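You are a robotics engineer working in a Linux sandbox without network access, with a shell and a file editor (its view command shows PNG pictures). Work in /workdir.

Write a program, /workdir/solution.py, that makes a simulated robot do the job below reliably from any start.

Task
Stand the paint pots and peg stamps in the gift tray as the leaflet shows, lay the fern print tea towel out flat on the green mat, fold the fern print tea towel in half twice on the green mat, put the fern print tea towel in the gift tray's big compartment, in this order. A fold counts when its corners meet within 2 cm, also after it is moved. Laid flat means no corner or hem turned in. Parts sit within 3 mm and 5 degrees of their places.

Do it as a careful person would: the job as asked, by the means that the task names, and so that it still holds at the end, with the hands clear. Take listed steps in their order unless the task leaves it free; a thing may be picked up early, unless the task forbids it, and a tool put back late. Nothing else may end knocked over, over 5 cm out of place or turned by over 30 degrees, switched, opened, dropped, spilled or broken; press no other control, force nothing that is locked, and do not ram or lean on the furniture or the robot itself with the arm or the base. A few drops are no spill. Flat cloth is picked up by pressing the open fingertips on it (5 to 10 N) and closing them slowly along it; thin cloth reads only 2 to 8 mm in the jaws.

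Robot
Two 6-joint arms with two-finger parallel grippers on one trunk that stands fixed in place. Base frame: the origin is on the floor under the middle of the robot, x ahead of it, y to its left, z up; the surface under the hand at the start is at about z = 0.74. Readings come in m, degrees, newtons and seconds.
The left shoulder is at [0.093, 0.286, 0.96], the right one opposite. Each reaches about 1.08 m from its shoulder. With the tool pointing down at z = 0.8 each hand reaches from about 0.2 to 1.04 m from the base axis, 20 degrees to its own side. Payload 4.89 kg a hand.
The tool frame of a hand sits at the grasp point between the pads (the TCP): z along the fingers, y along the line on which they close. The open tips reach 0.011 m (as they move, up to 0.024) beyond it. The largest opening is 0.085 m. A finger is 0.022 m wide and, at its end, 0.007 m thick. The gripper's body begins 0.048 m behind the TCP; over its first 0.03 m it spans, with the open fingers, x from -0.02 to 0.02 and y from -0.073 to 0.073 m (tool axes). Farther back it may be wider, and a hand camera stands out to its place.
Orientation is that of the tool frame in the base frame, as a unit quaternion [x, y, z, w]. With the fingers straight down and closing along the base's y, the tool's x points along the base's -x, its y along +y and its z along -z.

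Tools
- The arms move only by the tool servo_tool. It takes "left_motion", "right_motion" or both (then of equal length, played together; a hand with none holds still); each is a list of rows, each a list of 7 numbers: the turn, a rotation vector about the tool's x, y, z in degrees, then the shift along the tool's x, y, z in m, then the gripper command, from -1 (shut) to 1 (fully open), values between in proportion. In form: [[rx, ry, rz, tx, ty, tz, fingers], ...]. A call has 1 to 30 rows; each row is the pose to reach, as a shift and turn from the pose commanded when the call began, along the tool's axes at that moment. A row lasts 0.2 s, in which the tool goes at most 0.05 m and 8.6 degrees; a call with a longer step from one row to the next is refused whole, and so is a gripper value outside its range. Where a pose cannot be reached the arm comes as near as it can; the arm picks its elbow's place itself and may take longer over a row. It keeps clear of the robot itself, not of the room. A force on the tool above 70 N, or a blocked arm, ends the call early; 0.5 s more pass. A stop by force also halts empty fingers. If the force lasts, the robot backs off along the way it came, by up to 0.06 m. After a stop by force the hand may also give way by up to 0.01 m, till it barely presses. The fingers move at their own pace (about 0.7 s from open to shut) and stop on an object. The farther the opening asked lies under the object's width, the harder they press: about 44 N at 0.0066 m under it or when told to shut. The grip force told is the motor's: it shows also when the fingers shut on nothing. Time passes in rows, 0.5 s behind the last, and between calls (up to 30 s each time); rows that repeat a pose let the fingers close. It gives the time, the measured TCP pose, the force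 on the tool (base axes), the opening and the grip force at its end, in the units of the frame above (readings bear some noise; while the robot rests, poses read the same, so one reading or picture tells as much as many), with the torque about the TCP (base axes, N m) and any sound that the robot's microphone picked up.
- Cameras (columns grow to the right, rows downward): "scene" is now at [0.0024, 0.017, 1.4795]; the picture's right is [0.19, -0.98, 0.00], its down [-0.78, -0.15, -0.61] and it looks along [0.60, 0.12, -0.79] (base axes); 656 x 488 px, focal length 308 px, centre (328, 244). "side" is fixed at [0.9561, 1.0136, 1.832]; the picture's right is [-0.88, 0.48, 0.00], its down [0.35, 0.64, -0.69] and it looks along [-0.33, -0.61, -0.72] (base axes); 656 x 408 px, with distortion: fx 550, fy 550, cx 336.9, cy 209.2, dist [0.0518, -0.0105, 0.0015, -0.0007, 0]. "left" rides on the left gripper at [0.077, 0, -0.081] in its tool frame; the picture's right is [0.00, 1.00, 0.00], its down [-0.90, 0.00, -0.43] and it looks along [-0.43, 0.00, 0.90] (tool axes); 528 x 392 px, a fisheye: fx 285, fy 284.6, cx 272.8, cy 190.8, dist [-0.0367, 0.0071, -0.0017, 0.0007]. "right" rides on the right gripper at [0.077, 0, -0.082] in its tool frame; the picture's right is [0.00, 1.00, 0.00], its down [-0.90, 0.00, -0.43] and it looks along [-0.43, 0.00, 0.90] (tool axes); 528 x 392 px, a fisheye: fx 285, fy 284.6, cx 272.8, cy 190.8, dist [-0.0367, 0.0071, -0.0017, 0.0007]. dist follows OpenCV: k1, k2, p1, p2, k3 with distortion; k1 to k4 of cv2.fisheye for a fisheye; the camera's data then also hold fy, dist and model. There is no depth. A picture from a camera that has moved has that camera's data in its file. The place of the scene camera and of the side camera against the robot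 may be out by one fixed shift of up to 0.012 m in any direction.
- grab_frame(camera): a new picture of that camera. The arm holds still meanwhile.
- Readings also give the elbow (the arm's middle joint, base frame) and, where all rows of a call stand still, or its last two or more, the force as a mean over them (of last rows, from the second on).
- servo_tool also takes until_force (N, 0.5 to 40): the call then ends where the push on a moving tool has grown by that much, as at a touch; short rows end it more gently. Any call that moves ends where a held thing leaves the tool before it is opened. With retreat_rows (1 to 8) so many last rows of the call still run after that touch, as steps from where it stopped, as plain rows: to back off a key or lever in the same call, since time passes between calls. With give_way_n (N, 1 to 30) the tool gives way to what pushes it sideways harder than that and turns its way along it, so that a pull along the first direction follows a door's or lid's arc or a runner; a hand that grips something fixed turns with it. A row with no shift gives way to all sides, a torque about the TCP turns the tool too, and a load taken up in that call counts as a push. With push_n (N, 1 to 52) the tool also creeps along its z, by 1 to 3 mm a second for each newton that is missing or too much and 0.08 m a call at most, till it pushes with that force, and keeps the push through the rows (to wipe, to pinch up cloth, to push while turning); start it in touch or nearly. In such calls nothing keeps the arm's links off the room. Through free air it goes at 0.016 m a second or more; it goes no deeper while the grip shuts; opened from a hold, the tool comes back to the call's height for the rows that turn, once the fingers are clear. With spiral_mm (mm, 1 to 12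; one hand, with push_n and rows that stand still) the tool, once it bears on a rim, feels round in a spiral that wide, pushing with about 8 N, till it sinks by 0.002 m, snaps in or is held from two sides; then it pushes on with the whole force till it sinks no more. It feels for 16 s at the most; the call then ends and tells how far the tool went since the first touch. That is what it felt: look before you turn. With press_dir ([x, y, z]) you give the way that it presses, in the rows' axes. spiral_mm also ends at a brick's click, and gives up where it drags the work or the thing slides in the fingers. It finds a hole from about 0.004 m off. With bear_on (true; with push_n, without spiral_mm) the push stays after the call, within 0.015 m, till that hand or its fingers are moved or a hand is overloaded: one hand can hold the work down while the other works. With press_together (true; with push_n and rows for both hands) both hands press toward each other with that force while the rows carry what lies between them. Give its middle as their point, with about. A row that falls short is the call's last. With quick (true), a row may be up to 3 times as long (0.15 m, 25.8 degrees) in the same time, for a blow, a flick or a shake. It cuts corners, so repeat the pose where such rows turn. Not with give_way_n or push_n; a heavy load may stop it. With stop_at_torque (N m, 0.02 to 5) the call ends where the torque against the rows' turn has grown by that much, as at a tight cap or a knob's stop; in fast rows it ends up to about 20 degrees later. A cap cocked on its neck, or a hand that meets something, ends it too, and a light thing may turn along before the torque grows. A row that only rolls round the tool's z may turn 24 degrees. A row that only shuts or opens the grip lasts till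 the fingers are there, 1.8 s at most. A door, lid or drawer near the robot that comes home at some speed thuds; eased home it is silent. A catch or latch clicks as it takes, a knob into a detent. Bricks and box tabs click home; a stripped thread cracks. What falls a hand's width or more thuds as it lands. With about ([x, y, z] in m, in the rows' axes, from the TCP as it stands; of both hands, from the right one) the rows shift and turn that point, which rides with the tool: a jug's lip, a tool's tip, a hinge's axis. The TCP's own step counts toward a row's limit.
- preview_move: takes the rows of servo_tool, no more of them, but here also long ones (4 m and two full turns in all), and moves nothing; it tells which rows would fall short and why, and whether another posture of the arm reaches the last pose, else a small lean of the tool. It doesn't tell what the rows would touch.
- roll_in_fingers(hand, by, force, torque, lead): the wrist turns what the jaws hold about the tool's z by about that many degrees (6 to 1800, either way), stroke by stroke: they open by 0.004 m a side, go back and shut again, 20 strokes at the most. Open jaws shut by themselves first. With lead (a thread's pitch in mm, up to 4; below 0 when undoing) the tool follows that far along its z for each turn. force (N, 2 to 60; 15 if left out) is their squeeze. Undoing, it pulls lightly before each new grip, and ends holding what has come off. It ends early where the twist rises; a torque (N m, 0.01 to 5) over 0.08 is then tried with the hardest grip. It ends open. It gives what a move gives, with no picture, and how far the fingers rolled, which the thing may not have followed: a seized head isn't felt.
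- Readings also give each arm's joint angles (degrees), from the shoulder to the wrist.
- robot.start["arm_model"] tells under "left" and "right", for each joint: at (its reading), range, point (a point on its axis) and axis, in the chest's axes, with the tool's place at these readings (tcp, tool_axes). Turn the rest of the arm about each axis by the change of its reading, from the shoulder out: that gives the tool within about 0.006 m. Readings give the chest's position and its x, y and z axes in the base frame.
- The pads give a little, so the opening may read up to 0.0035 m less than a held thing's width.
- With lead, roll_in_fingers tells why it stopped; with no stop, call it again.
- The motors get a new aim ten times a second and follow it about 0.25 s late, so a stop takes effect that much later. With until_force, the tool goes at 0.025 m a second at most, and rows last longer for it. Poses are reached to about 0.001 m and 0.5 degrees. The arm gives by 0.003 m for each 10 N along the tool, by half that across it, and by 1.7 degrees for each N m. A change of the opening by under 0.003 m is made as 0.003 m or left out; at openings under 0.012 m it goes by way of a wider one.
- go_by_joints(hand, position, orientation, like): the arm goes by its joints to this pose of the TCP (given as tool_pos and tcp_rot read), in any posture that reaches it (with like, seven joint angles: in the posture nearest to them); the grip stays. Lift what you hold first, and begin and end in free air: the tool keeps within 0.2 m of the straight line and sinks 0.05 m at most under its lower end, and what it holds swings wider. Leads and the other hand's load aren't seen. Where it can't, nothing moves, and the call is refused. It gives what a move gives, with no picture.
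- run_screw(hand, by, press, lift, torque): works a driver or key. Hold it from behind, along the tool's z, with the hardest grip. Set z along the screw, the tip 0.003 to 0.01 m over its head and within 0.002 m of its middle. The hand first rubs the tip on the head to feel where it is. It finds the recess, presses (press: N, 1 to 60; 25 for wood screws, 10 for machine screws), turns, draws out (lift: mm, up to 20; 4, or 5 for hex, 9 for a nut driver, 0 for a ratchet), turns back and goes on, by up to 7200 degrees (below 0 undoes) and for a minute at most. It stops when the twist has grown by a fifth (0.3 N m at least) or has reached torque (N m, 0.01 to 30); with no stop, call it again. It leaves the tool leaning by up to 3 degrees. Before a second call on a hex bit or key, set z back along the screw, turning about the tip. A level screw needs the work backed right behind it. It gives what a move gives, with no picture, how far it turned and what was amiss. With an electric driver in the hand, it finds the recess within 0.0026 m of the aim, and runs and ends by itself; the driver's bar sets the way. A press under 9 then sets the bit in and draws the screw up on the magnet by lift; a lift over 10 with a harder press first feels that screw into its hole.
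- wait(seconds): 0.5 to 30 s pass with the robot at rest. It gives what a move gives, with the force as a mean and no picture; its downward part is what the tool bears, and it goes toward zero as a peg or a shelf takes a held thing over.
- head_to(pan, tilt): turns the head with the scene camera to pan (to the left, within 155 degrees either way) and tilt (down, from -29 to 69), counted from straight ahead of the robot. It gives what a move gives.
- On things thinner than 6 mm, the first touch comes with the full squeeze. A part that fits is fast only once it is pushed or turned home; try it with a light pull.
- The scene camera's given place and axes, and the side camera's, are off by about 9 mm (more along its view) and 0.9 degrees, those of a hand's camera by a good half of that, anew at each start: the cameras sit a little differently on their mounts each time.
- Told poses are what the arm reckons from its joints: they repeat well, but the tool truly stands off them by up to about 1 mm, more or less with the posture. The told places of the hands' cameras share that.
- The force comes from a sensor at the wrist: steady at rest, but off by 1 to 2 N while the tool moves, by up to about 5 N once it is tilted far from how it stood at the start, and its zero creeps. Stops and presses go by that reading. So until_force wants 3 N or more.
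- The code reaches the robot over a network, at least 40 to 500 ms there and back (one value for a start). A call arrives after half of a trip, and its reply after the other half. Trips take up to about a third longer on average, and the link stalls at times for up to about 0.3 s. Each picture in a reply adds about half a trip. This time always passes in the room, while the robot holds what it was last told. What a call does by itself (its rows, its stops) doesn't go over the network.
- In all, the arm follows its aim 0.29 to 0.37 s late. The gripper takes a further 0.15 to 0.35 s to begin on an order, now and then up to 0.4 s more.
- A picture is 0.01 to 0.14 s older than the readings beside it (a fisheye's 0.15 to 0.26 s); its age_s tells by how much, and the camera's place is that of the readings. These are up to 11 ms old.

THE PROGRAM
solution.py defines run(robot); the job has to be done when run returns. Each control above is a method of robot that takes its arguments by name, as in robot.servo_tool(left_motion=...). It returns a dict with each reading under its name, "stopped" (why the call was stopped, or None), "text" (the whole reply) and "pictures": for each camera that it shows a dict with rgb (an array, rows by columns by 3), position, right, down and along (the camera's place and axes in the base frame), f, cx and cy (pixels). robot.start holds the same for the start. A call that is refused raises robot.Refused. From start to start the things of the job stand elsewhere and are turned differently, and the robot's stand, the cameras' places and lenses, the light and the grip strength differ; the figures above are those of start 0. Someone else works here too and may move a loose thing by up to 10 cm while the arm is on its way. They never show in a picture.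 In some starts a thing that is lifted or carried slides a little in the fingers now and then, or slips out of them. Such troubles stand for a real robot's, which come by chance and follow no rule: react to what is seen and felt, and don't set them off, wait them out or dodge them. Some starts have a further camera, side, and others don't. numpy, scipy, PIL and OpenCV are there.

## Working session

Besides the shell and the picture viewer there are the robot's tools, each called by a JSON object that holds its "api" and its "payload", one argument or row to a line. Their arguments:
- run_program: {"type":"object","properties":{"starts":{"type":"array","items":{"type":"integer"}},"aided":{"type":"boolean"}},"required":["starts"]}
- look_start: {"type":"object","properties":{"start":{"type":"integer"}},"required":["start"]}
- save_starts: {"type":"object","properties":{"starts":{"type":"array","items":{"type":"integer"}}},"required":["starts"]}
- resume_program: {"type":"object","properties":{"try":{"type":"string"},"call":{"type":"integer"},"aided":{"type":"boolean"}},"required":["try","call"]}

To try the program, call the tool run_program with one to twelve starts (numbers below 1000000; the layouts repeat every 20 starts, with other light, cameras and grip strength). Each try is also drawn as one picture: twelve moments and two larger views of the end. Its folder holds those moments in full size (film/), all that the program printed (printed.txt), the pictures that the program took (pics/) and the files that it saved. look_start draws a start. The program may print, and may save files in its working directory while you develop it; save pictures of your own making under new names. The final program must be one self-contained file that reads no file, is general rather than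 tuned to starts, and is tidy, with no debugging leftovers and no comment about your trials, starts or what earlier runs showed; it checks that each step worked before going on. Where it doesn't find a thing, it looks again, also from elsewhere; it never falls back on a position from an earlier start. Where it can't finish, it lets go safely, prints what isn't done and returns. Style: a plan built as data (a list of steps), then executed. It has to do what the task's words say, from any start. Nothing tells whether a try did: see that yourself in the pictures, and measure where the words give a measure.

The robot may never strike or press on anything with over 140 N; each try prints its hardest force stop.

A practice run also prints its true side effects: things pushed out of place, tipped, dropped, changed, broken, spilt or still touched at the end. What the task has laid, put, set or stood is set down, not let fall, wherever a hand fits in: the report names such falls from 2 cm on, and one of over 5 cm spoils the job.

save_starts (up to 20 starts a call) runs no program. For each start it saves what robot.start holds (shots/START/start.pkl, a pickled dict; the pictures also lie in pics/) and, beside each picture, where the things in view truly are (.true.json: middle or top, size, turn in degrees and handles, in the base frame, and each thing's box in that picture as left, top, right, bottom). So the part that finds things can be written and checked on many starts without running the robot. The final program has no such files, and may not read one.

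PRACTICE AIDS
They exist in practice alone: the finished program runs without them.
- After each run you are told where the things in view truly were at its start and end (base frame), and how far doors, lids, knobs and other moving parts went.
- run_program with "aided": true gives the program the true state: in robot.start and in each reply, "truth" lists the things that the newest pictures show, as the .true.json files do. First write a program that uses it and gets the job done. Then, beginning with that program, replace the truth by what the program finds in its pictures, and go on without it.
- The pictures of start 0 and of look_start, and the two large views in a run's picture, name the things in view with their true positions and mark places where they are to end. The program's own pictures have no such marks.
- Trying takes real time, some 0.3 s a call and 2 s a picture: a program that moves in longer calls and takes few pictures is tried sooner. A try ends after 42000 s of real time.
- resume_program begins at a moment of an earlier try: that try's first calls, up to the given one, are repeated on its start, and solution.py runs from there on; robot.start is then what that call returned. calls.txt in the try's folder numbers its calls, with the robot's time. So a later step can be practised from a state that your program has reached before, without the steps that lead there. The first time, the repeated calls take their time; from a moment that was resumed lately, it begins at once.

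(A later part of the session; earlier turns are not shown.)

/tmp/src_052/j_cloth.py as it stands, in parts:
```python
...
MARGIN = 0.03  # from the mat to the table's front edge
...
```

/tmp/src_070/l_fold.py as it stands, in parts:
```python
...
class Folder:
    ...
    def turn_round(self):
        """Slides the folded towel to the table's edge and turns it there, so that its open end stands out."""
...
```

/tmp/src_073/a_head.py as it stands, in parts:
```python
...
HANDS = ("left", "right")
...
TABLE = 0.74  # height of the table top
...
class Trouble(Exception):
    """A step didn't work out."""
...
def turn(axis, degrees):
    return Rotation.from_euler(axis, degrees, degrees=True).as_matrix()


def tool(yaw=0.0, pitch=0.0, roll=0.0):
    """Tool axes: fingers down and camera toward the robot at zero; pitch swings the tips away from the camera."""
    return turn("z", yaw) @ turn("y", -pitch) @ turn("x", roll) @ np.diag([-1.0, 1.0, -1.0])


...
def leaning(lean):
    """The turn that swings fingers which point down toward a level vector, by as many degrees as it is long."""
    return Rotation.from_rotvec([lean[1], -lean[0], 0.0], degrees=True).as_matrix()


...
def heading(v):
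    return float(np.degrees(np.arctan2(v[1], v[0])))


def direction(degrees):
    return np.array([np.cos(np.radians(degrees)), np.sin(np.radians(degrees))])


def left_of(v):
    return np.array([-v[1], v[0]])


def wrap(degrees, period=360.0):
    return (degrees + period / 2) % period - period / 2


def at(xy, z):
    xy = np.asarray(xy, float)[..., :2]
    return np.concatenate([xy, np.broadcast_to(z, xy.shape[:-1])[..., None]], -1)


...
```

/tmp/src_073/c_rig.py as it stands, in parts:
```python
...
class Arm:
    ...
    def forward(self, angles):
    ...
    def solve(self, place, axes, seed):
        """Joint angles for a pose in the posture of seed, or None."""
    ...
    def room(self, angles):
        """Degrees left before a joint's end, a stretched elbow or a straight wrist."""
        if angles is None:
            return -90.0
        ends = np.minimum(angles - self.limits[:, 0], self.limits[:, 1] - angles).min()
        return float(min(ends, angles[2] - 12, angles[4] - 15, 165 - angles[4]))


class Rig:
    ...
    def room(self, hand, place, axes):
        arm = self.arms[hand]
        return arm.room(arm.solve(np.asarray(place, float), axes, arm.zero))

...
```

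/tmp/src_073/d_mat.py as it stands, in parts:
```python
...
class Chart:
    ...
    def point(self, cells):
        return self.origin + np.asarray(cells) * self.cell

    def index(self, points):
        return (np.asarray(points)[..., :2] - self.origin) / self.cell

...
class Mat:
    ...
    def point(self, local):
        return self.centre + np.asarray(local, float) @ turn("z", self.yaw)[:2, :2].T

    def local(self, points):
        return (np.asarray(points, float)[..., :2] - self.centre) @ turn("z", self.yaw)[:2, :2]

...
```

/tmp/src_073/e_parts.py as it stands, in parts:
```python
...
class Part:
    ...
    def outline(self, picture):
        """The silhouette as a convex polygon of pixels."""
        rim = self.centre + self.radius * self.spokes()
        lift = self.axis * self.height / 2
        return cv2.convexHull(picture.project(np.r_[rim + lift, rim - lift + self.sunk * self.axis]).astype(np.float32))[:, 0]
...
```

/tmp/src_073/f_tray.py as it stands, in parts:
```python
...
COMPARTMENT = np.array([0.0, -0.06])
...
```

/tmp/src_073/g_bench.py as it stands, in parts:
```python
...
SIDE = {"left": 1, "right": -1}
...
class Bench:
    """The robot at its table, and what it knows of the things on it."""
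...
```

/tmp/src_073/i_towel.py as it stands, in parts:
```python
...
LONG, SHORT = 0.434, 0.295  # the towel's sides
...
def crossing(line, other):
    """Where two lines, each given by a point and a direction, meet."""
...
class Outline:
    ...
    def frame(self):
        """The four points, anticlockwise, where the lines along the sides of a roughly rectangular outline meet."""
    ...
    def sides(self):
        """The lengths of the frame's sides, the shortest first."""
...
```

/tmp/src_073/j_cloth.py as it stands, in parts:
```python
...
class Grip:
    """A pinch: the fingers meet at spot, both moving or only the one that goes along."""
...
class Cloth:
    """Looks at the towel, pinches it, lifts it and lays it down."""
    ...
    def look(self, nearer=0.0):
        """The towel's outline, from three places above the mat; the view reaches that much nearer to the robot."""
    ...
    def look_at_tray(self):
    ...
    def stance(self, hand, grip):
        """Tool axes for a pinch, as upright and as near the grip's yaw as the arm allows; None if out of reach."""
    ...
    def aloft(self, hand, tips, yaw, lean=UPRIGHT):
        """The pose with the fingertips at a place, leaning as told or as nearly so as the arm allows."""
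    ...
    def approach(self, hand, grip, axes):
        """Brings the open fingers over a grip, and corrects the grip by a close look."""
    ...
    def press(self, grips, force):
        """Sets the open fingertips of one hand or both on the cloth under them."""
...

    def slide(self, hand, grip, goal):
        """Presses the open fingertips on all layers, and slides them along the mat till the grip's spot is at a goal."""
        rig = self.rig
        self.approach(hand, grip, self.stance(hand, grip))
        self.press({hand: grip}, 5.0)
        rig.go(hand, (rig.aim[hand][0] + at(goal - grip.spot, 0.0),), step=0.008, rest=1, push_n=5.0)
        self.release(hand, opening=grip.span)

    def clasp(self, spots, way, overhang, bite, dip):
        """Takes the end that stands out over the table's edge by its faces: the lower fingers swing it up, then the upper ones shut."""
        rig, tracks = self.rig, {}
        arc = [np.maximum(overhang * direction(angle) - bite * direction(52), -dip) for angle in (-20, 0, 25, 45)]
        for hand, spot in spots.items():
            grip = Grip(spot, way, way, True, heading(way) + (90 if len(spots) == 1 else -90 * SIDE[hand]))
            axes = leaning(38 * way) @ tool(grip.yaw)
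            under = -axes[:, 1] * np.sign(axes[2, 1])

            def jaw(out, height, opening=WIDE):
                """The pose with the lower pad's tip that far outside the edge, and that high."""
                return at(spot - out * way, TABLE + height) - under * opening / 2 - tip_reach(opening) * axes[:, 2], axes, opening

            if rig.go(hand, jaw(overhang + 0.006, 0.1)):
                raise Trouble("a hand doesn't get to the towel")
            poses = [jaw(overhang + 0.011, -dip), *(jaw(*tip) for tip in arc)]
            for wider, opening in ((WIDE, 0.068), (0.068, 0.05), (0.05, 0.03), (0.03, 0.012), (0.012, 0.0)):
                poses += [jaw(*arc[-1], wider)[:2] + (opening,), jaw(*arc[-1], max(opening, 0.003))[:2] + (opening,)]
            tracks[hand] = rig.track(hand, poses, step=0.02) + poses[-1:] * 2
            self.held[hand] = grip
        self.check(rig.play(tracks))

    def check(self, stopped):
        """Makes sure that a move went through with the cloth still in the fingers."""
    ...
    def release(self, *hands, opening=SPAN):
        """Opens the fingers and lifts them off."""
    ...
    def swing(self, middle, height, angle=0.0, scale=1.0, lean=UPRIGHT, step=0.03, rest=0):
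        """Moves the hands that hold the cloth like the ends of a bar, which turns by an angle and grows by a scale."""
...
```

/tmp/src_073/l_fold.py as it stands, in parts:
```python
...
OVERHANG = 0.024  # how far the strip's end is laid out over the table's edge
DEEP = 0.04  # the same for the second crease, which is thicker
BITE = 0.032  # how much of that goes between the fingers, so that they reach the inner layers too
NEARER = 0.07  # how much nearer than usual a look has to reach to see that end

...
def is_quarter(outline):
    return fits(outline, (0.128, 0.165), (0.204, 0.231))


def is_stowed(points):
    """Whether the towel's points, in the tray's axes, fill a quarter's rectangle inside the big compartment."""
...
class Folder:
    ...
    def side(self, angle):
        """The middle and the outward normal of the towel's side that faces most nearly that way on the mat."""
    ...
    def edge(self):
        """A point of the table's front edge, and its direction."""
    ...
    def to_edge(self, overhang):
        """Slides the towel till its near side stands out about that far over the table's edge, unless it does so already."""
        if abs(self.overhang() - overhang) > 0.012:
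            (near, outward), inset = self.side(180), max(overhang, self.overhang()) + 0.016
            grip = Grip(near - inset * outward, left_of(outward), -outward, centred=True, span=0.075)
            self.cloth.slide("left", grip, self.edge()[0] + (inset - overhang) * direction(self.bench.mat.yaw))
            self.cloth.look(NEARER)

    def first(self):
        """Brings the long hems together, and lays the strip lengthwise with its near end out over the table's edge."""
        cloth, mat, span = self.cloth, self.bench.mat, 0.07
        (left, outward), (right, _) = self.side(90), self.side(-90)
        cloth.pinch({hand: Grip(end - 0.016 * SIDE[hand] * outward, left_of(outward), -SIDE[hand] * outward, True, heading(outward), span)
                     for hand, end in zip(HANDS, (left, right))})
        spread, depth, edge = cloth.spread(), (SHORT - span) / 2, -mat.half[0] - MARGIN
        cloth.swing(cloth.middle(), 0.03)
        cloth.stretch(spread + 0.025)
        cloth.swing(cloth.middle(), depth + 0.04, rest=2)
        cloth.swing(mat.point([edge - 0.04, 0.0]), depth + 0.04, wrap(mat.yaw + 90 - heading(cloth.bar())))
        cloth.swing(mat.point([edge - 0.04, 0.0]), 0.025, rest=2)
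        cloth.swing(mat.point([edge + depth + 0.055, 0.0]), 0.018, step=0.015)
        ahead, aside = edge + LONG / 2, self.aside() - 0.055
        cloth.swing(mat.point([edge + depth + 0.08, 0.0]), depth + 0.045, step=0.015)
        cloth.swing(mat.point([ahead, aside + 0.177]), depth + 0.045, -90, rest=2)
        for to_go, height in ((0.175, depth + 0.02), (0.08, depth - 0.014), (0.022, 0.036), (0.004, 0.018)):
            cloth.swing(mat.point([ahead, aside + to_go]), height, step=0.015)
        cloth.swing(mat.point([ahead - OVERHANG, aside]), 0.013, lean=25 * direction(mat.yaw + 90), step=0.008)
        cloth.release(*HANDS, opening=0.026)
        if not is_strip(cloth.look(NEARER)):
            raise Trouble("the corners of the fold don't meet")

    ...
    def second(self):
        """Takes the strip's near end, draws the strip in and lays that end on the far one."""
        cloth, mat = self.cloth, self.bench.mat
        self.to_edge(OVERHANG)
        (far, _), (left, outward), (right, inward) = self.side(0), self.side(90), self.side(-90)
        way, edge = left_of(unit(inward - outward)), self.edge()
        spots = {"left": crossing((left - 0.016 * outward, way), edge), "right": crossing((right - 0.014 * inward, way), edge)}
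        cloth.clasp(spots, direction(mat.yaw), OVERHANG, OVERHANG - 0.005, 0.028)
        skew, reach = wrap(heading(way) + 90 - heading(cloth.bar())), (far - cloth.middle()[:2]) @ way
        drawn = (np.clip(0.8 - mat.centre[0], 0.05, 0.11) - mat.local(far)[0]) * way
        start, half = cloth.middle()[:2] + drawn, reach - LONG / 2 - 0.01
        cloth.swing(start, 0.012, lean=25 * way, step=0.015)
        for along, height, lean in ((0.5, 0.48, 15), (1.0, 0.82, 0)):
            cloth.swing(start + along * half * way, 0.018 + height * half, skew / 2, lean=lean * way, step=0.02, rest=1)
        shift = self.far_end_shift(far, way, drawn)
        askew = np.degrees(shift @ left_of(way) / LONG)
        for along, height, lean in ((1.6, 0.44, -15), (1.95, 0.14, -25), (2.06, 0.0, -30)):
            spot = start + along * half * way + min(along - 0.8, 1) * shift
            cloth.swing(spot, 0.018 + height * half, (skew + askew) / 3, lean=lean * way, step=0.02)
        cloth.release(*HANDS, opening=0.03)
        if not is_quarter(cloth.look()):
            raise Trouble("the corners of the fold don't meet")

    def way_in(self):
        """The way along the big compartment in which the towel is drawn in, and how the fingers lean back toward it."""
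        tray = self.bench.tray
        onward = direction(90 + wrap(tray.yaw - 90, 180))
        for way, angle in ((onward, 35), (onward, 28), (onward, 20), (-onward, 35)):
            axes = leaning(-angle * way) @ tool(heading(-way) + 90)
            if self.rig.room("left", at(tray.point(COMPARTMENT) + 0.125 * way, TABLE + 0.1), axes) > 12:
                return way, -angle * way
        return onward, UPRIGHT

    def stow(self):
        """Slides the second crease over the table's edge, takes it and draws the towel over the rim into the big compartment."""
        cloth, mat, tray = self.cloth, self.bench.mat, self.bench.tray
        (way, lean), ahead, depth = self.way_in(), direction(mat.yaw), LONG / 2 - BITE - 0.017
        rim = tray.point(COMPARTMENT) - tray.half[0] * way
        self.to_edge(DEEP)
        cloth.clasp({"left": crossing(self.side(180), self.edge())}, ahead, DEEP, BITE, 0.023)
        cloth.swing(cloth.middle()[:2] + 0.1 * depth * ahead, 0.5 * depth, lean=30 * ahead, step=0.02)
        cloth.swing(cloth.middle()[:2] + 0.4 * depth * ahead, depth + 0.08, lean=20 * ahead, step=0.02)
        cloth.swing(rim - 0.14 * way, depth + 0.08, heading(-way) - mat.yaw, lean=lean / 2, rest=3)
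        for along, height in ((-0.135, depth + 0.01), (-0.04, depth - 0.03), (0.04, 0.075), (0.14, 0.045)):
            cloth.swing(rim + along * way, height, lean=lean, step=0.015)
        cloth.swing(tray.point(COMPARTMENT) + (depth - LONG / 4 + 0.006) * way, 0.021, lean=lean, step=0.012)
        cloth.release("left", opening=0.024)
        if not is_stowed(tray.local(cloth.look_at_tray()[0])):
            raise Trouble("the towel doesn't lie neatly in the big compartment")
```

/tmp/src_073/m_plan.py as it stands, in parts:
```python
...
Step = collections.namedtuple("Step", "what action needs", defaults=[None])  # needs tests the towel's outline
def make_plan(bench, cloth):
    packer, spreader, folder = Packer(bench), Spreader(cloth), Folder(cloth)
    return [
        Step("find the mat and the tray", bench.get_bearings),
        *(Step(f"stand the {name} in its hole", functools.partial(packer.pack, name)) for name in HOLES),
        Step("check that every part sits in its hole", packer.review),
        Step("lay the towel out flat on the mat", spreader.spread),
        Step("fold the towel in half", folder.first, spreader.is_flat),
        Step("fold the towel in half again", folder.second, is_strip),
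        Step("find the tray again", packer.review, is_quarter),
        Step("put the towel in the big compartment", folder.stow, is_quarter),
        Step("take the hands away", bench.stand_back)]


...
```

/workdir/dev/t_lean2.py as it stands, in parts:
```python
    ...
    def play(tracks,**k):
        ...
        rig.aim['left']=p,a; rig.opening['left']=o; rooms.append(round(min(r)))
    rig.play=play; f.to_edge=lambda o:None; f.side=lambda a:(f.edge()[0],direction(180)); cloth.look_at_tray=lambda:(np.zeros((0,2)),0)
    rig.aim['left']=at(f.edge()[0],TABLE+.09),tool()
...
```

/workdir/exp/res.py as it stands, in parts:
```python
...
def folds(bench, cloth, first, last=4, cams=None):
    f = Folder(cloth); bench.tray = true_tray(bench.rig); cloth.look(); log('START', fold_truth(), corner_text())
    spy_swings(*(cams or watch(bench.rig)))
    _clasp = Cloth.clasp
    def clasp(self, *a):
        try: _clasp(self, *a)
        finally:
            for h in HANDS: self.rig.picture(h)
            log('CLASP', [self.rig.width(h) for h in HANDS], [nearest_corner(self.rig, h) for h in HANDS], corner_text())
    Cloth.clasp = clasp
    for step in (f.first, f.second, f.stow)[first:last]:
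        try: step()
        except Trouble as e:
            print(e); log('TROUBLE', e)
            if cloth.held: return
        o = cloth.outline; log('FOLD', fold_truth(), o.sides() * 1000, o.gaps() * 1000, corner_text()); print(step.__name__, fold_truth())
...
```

View /workdir/dev/m.png

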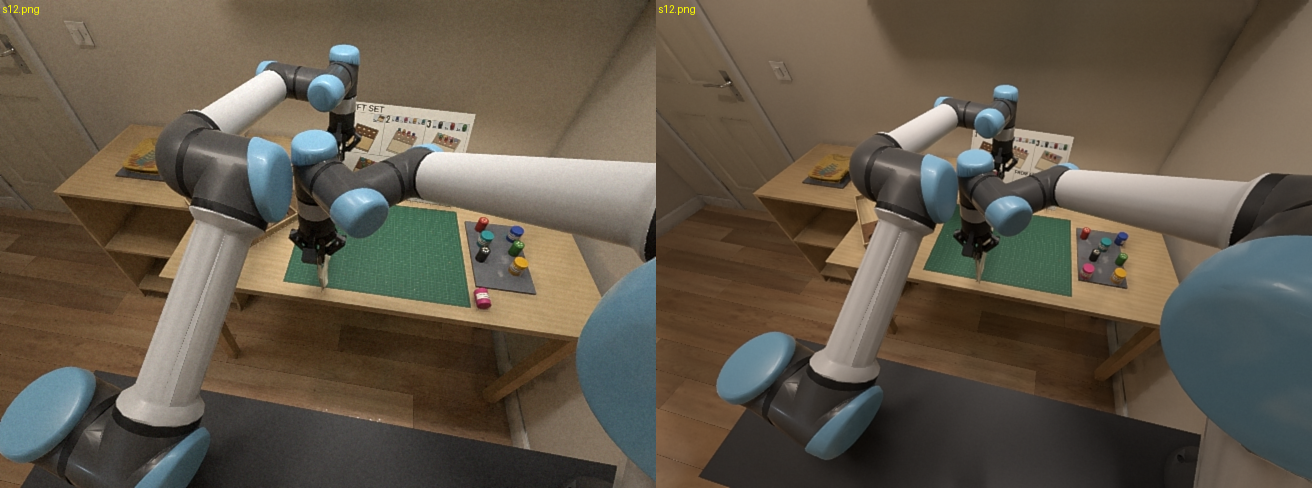

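```bash
cd /workdir && cat exp/pv2.py | cut -c1-250; cat > dev/t_aside.py <<'E'
from t_moves import *
b=Bench(types.SimpleNamespace(start=start)); rig=b.rig
for mx in (.575,.625,.675,.725,.775):
    x=mx-.23+.217; txt=''
    for y in (-0.08,-0.05,-0.02,0.01,0.04,0.07):
        r=[]
        for dx,dy,h,l in ((0,.122,.157,0),(0,-.033,.036,0),(-.024,-.055,.013,25)):
            a=leaning([0,l])@tool(0); r.append(rig.room('left',np.array([x+dx+.205,y+dy,TABLE+h])-.0235*a[:,2],a))
        P={}
        for hd in HANDS:
            arm=rig.arms[hd]; q=arm.solve(np.array([x+SIDE[hd]*.205,y+.122,TABLE+.157+.0235]),tool(),arm.zero); P[hd]=arm.forward(q)[2] if q is not None else None
        d=min(np.linalg.norm(P['right'][k]-(P['left'][j]+t*(P['left'][j+1]-P['left'][j]))) for k in (4,5) for j in (1,2) for t in np.linspace(0,1,20)) if P['left'] is not None else 0
        txt+=f' | {y}: {min(r):.0f} d{d*1000:.0f}'
    print(mx,txt)
E
python dev/t_aside.py
```

```text
def rows_to(rig, hand, poses):
    origin, frame = rig.aim[hand]
    return [np.r_[Rotation.from_matrix(frame.T @ axes).as_rotvec(degrees=True), frame.T @ (place - origin), np.clip(2 * opening / WIDE - 1, -1, 1)].tolist() for place, axes, opening in poses]
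@guarded
def run(robot):
    spy = Spy(robot); rig = Rig(spy)
    for xe in (0.345, 0.395, 0.445):
      for y0 in (-0.08, -0.03, 0.02, 0.07):
        def jaw(hand, tilt, out, height, opening):
            s = SIDE[hand]; axes = leaning([tilt, 0]) @ tool(-90 * s); under = -axes[:, 1] * np.sign(axes[2, 1])
            return np.array([xe - out, y0 + s * 0.2, TABLE + height]) - under * opening / 2 - tip_reach(opening) * axes[:, 2], axes, opening
        r = rig.move(**{h: jaw(h, 10, 0.0, 0.15, 0.07) for h in HANDS})
        line = []
        for tilt in (20, 26, 32, 38):
            rep = robot.preview_move(**{h + '_motion': rows_to(rig, h, [jaw(h, tilt, 0.03, 0.1, 0.07), jaw(h, tilt, 0.035, -0.028, 0.07), jaw(h, tilt, 0.004, 0.003, 0.07)]) for h in HANDS})
            line.append(rep['text'][:230].replace('\n', ' '))
        log(xe, y0, r, [[round(rig.room(h, *jaw(h, t, 0.035, -0.028, 0.07)[:2])) for h in HANDS] for t in (26, 38)], line)
0.575  | -0.08: -90 d304 | -0.05: -90 d290 | -0.02: 4 d275 | 0.01: 18 d260 | 0.04: 27 d246 | 0.07: 35 d232
0.625  | -0.08: -90 d283 | -0.05: -90 d276 | -0.02: -90 d270 | 0.01: -90 d262 | 0.04: 4 d250 | 0.07: 17 d239
0.675  | -0.08: -90 d254 | -0.05: -90 d249 | -0.02: -90 d244 | 0.01: -90 d237 | 0.04: -90 d231 | 0.07: -90 d224
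0.725  | -0.08: -90 d0 | -0.05: -90 d0 | -0.02: -90 d0 | 0.01: -90 d0 | 0.04: -90 d195 | 0.07: -90 d190
0.775  | -0.08: -90 d0 | -0.05: -90 d0 | -0.02: -90 d0 | 0.01: -90 d0 | 0.04: -90 d0 | 0.07: -90 d0
```

```bash
cd /workdir && cat > dev/t_aside.py <<'E'
from t_moves import *
b=Bench(types.SimpleNamespace(start=start)); rig=b.rig; c=Cloth(b); c.held={h:Grip([0,0],[1,0],[0,1]) for h in HANDS}
for mx in (.575,.625,.675,.725,.775):
    x=mx-.23+.217; txt=''
    for y in (-0.06,-0.03,0.0,0.036,0.055,0.076):
        r=[]
        for dx,dy,h,l in ((0,.122,.157,0),(0,-.033,.036,0),(-.024,-.055,.013,25)):
            p,a=c.aloft('left',np.array([x+dx+.205,y+dy,TABLE+h]),0,np.array([0,l])); r.append((rig.room('left',p,a),np.degrees(np.arctan2(a[0,2],-a[2,2]))))
        P={}
        for hd in HANDS:
            arm=rig.arms[hd]; q=arm.solve(*c.aloft(hd,np.array([x+SIDE[hd]*.205,y+.122,TABLE+.14]),0),arm.zero); P[hd]=arm.forward(q)[2]
        d=min(np.linalg.norm(P['right'][k]-(P['left'][j]+t*(P['left'][j+1]-P['left'][j]))) for k in (4,5) for j in (1,2) for t in np.linspace(0,1,20))
        txt+=f' | {y}: r{min(v[0] for v in r):.0f} s{r[0][1]:.0f},{r[2][1]:.0f} d{d*1000:.0f}'
    print(mx,txt)
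E
python dev/t_aside.py; grep -h "" runs/067_start48/log.txt | cut -c1-200 | head -30
```

```text
0.575  | -0.06: r13 s0,12 d298 | -0.03: r15 s0,6 d283 | 0.0: r14 s0,0 d269 | 0.036: r26 s0,0 d251 | 0.055: r31 s0,0 d243 | 0.076: r36 s0,0 d233
0.625  | -0.06: r13 s0,24 d284 | -0.03: r16 s0,18 d277 | 0.0: r17 s0,12 d270 | 0.036: r18 s0,6 d256 | 0.055: r24 s0,6 d249 | 0.076: r19 s0,0 d242
0.675  | -0.06: r12 s0,42 d256 | -0.03: r13 s0,30 d251 | 0.0: r15 s0,24 d245 | 0.036: r19 s0,18 d238 | 0.055: r14 s0,12 d234 | 0.076: r20 s0,12 d229
0.725  | -0.06: r-90 s12,0 d240 | -0.03: r9 s12,54 d234 | 0.0: r15 s6,42 d224 | 0.036: r13 s6,30 d217 | 0.055: r12 s6,24 d213 | 0.076: r19 s6,24 d196
0.775  | -0.06: r-90 s24,0 d217 | -0.03: r-90 s18,0 d213 | 0.0: r-90 s18,0 d207 | 0.036: r9 s18,54 d199 | 0.055: r13 s12,48 d192 | 0.076: r12 s12,36 d187
[  37.9 c21]    stop: stopped in row 1 (left hand): the arm was blocked (arm near the other arm)  ([0.9148, 0.1566, 0.8929], [0.0, -0.1, 0.5], 0.0) ([0.5061, 0.1587, 0.894], [0.2, 0.7, -0.3], 0.0)
```

```bash
cd /workdir && python - <<'E'
s=open('src/l_fold.py').read()
s=s.replace('''DEEP = 0.04  # the same for the second crease, which is thicker
BITE = 0.032  # how much of that goes between the fingers, so that they reach the inner layers too
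''','''DEEP = 0.029  # the same for the open end of the twice folded towel, where the fingers have to reach four layers
''')
s=s.replace('(0.204, 0.231)','(0.198, 0.231)')
s=s.replace('self.cloth.slide("left", grip, self.edge()[0] + (inset - overhang) * direction(self.bench.mat.yaw))','self.cloth.slide("left", grip, (self.edge()[0] + (inset - overhang) * direction(self.bench.mat.yaw), 0.0))')
s=s.replace('''        ahead, aside = edge + LONG / 2, self.aside() - 0.055
''','''        ahead, aside, lean = edge + LONG / 2, self.aside() - 0.055, 25 * direction(mat.yaw + 90)
''')
s=s.replace('depth + 0.045, -90, rest=2)','depth + 0.045, -90, lean=lean / 2, rest=2)')
s=s.replace('cloth.swing(mat.point([ahead, aside + to_go]), height, step=0.015)','cloth.swing(mat.point([ahead, aside + to_go]), height, lean=lean / 2, step=0.015)')
s=s.replace('0.013, lean=25 * direction(mat.yaw + 90), step=0.008)','0.013, lean=lean, step=0.008)')
s=s.replace('OVERHANG, OVERHANG - 0.005, 0.028)','OVERHANG)')
s=s.replace('''    def way_in(self):''','''    def turn_round(self):
        """Turns the folded towel round on the mat, and slides its open end out over the table's edge."""
        cloth, mat, outward = self.cloth, self.bench.mat, self.side(180)[1]
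        middle, length = cloth.outline.frame().mean(0), cloth.outline.sides()[2:].mean()
        aside, half_turn = np.clip(mat.local(middle)[1], -0.08, 0.08), wrap(mat.yaw + 180 - heading(outward)) - 180
        pivot, goal = mat.point([-0.085, aside]), mat.point([length / 2 - DEEP - mat.half[0] - MARGIN, aside])
        grip = Grip(middle, outward, left_of(outward), centred=True, yaw=90.0, span=0.075)
        cloth.slide("left", grip, (pivot, 0.0), (pivot, half_turn / 2), (pivot, half_turn / 2), (goal, 0.0))

    def way_in(self):''')
i=s.index('    def stow(self):')
s=s[:i]+'''    def stow(self):
        """Clamps the open end, which keeps the corners together, and draws the towel over the rim into the big compartment."""
        cloth, mat, tray = self.cloth, self.bench.mat, self.bench.tray
        (way, lean), ahead, depth = self.way_in(), direction(mat.yaw), LONG / 2 - DEEP + 0.005
        rim = tray.point(COMPARTMENT) - tray.half[0] * way
        if not is_quarter(cloth.look(NEARER)):
            raise Trouble("the folds have shifted")
        self.to_edge(DEEP - 0.004)
        cloth.clasp({"left": crossing(self.side(180), self.edge())}, ahead, DEEP)
        cloth.swing(cloth.middle()[:2] + 0.1 * depth * ahead, 0.5 * depth, lean=35 * ahead, step=0.02)
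        cloth.swing(cloth.middle()[:2] + 0.4 * depth * ahead, depth + 0.07, lean=35 * ahead, step=0.02)
        cloth.swing(rim - 0.15 * way, depth + 0.07, heading(-way) - mat.yaw, lean=lean, rest=3)
        for along, height in ((-0.145, depth + 0.005), (-0.04, depth - 0.035), (0.04, 0.08), (0.14, 0.045)):
            cloth.swing(rim + along * way, height, lean=lean, step=0.015)
        cloth.swing(tray.point(COMPARTMENT) + (depth - LONG / 4 - 0.006) * way, 0.021, lean=lean, step=0.012)
        cloth.release("left", opening=0.024)
        if not is_stowed(tray.local(cloth.look_at_tray()[0])):
            raise Trouble("the towel doesn't lie neatly in the big compartment")


'''
open('src/l_fold.py','w').write(s)
s=open('src/j_cloth.py').read()
i=s.index('    def slide('); j=s.index('    def clasp(')
s=s[:i]+'''    def slide(self, hand, grip, *legs):
        """Presses the open fingertips on all layers and slides them; each leg is a goal for the grip's spot and a twist."""
        rig = self.rig
        self.approach(hand, grip, self.stance(hand, grip))
        self.press({hand: grip}, 5.0)
        offset, stopped = rig.aim[hand][0][:2] - grip.spot, None
        for goal, twist in legs:
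            place, axes = rig.aim[hand]
            track = rig.track(hand, [(at(goal + offset, place[2]), turn("z", twist) @ axes)], step=0.008, rows=1 + abs(twist) // 4.5)
            stopped = stopped or rig.play({hand: track + track[-1:]}, push_n=5.0)
        self.release(hand, opening=grip.span)
        self.check(stopped)

'''+s[j:]
s=s.replace('def clasp(self, spots, way, overhang, bite, dip):','def clasp(self, spots, way, overhang, dip=0.03):')
s=s.replace('overhang * direction(angle) - bite * direction(52)','overhang * direction(angle) - (overhang - 0.005) * direction(52)')
open('src/j_cloth.py','w').write(s)
s=open('src/m_plan.py').read()
s=s.replace('''        Step("find the tray again"''','''        Step("turn the towel's open end to the table's edge", folder.turn_round, is_quarter),
        Step("find the tray again"''')
open('src/m_plan.py','w').write(s)
s=open('exp/r16.py').read()
s=s.replace('(f.first, f.second, f.stow)','(f.first, f.second, f.turn_round, f.stow)')
open('exp/r16.py','w').write(s)
E
cat exp/r16.py exp/e2.py > exp/res.py; ./build.sh exp/res.py; sed -i 's/rig.play=play; f.to_edge/rig.play=play; cloth.look=lambda *a:None; g["is_quarter"]=lambda o:True; f.to_edge/' dev/t_lean2.py; python dev/t_lean2.py | awk '{printf "%s; ", $0}' | tr -d ,; cat exp/dry.py | cut -c1-200
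```

```text
ATTR? outline min 554
2398 solution.py
0 82 35 [28 31 31 33 32 42 43 46 48 52 54 54]; 1 98 35 [40 40 40 43 41 41 40 40 40 41 42 43]; 2 99 35 [37 37 37 41 40 40 40 40 41 43 44 44]; 3 77 20 [38 38 38 42 31 33 40 42 37 29 29 21]; 4 105 35 [28 31 31 33 36 40 40 37 37 38 41 42]; 5 78 35 [36 38 38 41 40 43 44 46 49 52 53 53]; 6 81 35 [38 38 38 42 40 41 41 43 45 47 48 44]; 7 127 35 [36 38 38 41 40 42 41 40 40 40 40 40]; 8 87 35 [38 38 38 42 22 24 31 36 32 25 25 15]; 9 -167 35 [37 37 37 41 21 23 35 65 53 42 42 35]; 10 75 35 [32 34 34 37 40 43 43 45 47 35 35 23]; 11 90 35 [37 37 37 41 40 41 41 43 45 47 49 49]; 12 108 35 [36 38 38 41 42 42 40 40 40 41 42 42]; 13 2 35 [28 31 31 33 23 40 41 52 62 60 60 48]; 14 81 35 [38 38 38 42 40 41 41 42 39 30 30 19]; 15 2 35 [28 31 31 33 21 36 38 48 57 63 64 55]; 16 140 35 [36 38 38 41 34 36 44 45 43 41 41 41]; 17 101 35 [37 37 37 41 40 40 40 40 41 42 43 43]; 18 94 35 [36 38 38 41 41 40 40 40 41 42 44 44]; 19 89 35 [37 37 37 41 40 40 40 40 41 43 44 44]; def run_(robot):
    bench = Bench(robot); cloth = Cloth(bench); rig = bench.rig
    Cloth.check = lambda self, stopped: stopped and (_ for _ in ()).throw(Trouble(str(stopped)[:60]))
    for cx in (0.775, 0.725, 0.675, 0.625, 0.575):
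        x = cx - 0.23 + 0.217
        rig.move(**{h: ([0.55, SIDE[h] * 0.205, TABLE + 0.18], tool(90), 0.0) for h in HANDS})
        cloth.held = {h: Grip([0, 0], [1, 0], [1, 0], True, 90.0) for h in HANDS}
        try: cloth.swing([x, 0.1], 0.157, -90)
        except Trouble as e: print(cx, 'turn', e)
        for ys, h in ((np.arange(0.13, 0.31, 0.03), 0.13), (np.arange(0.04, -0.17, -0.03), 0.085)):
            got = None
            for y in ys:
                try: cloth.swing([x, y], h, step=0.045); got = y
                except Trouble as e: break
                tilt = [round(np.degrees(np.arccos(-rig.aim[k][1][2, 2]))) for k in HANDS]
            print(cx, 'reached', got, tilt, [round(rig.room(k, *rig.aim[k])) for k in HANDS])
        for k in HANDS: rig.rise(k, TABLE + 0.2)
run = guarded(lambda robot: run_(Spy(robot)))
```

```bash
cd /workdir && grep -c clasp /tmp/src_0*/k_spread.py; grep -l "clasp" exp/e1.py exp/r1[0-7].py; grep -l "preview\|fall short\|reach" runs/06[0-5]*/log.txt | head -3
```

```text
/tmp/src_028/k_spread.py:0
/tmp/src_031/k_spread.py:0
/tmp/src_043/k_spread.py:0
/tmp/src_051/k_spread.py:0
/tmp/src_052/k_spread.py:0
/tmp/src_053/k_spread.py:0
/tmp/src_063/k_spread.py:0
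/tmp/src_064/k_spread.py:0
/tmp/src_065/k_spread.py:0
/tmp/src_066/k_spread.py:0
/tmp/src_068/k_spread.py:0
/tmp/src_070/k_spread.py:0
/tmp/src_073/k_spread.py:0
exp/r16.py
exp/r17.py
runs/064_start0/log.txt
```

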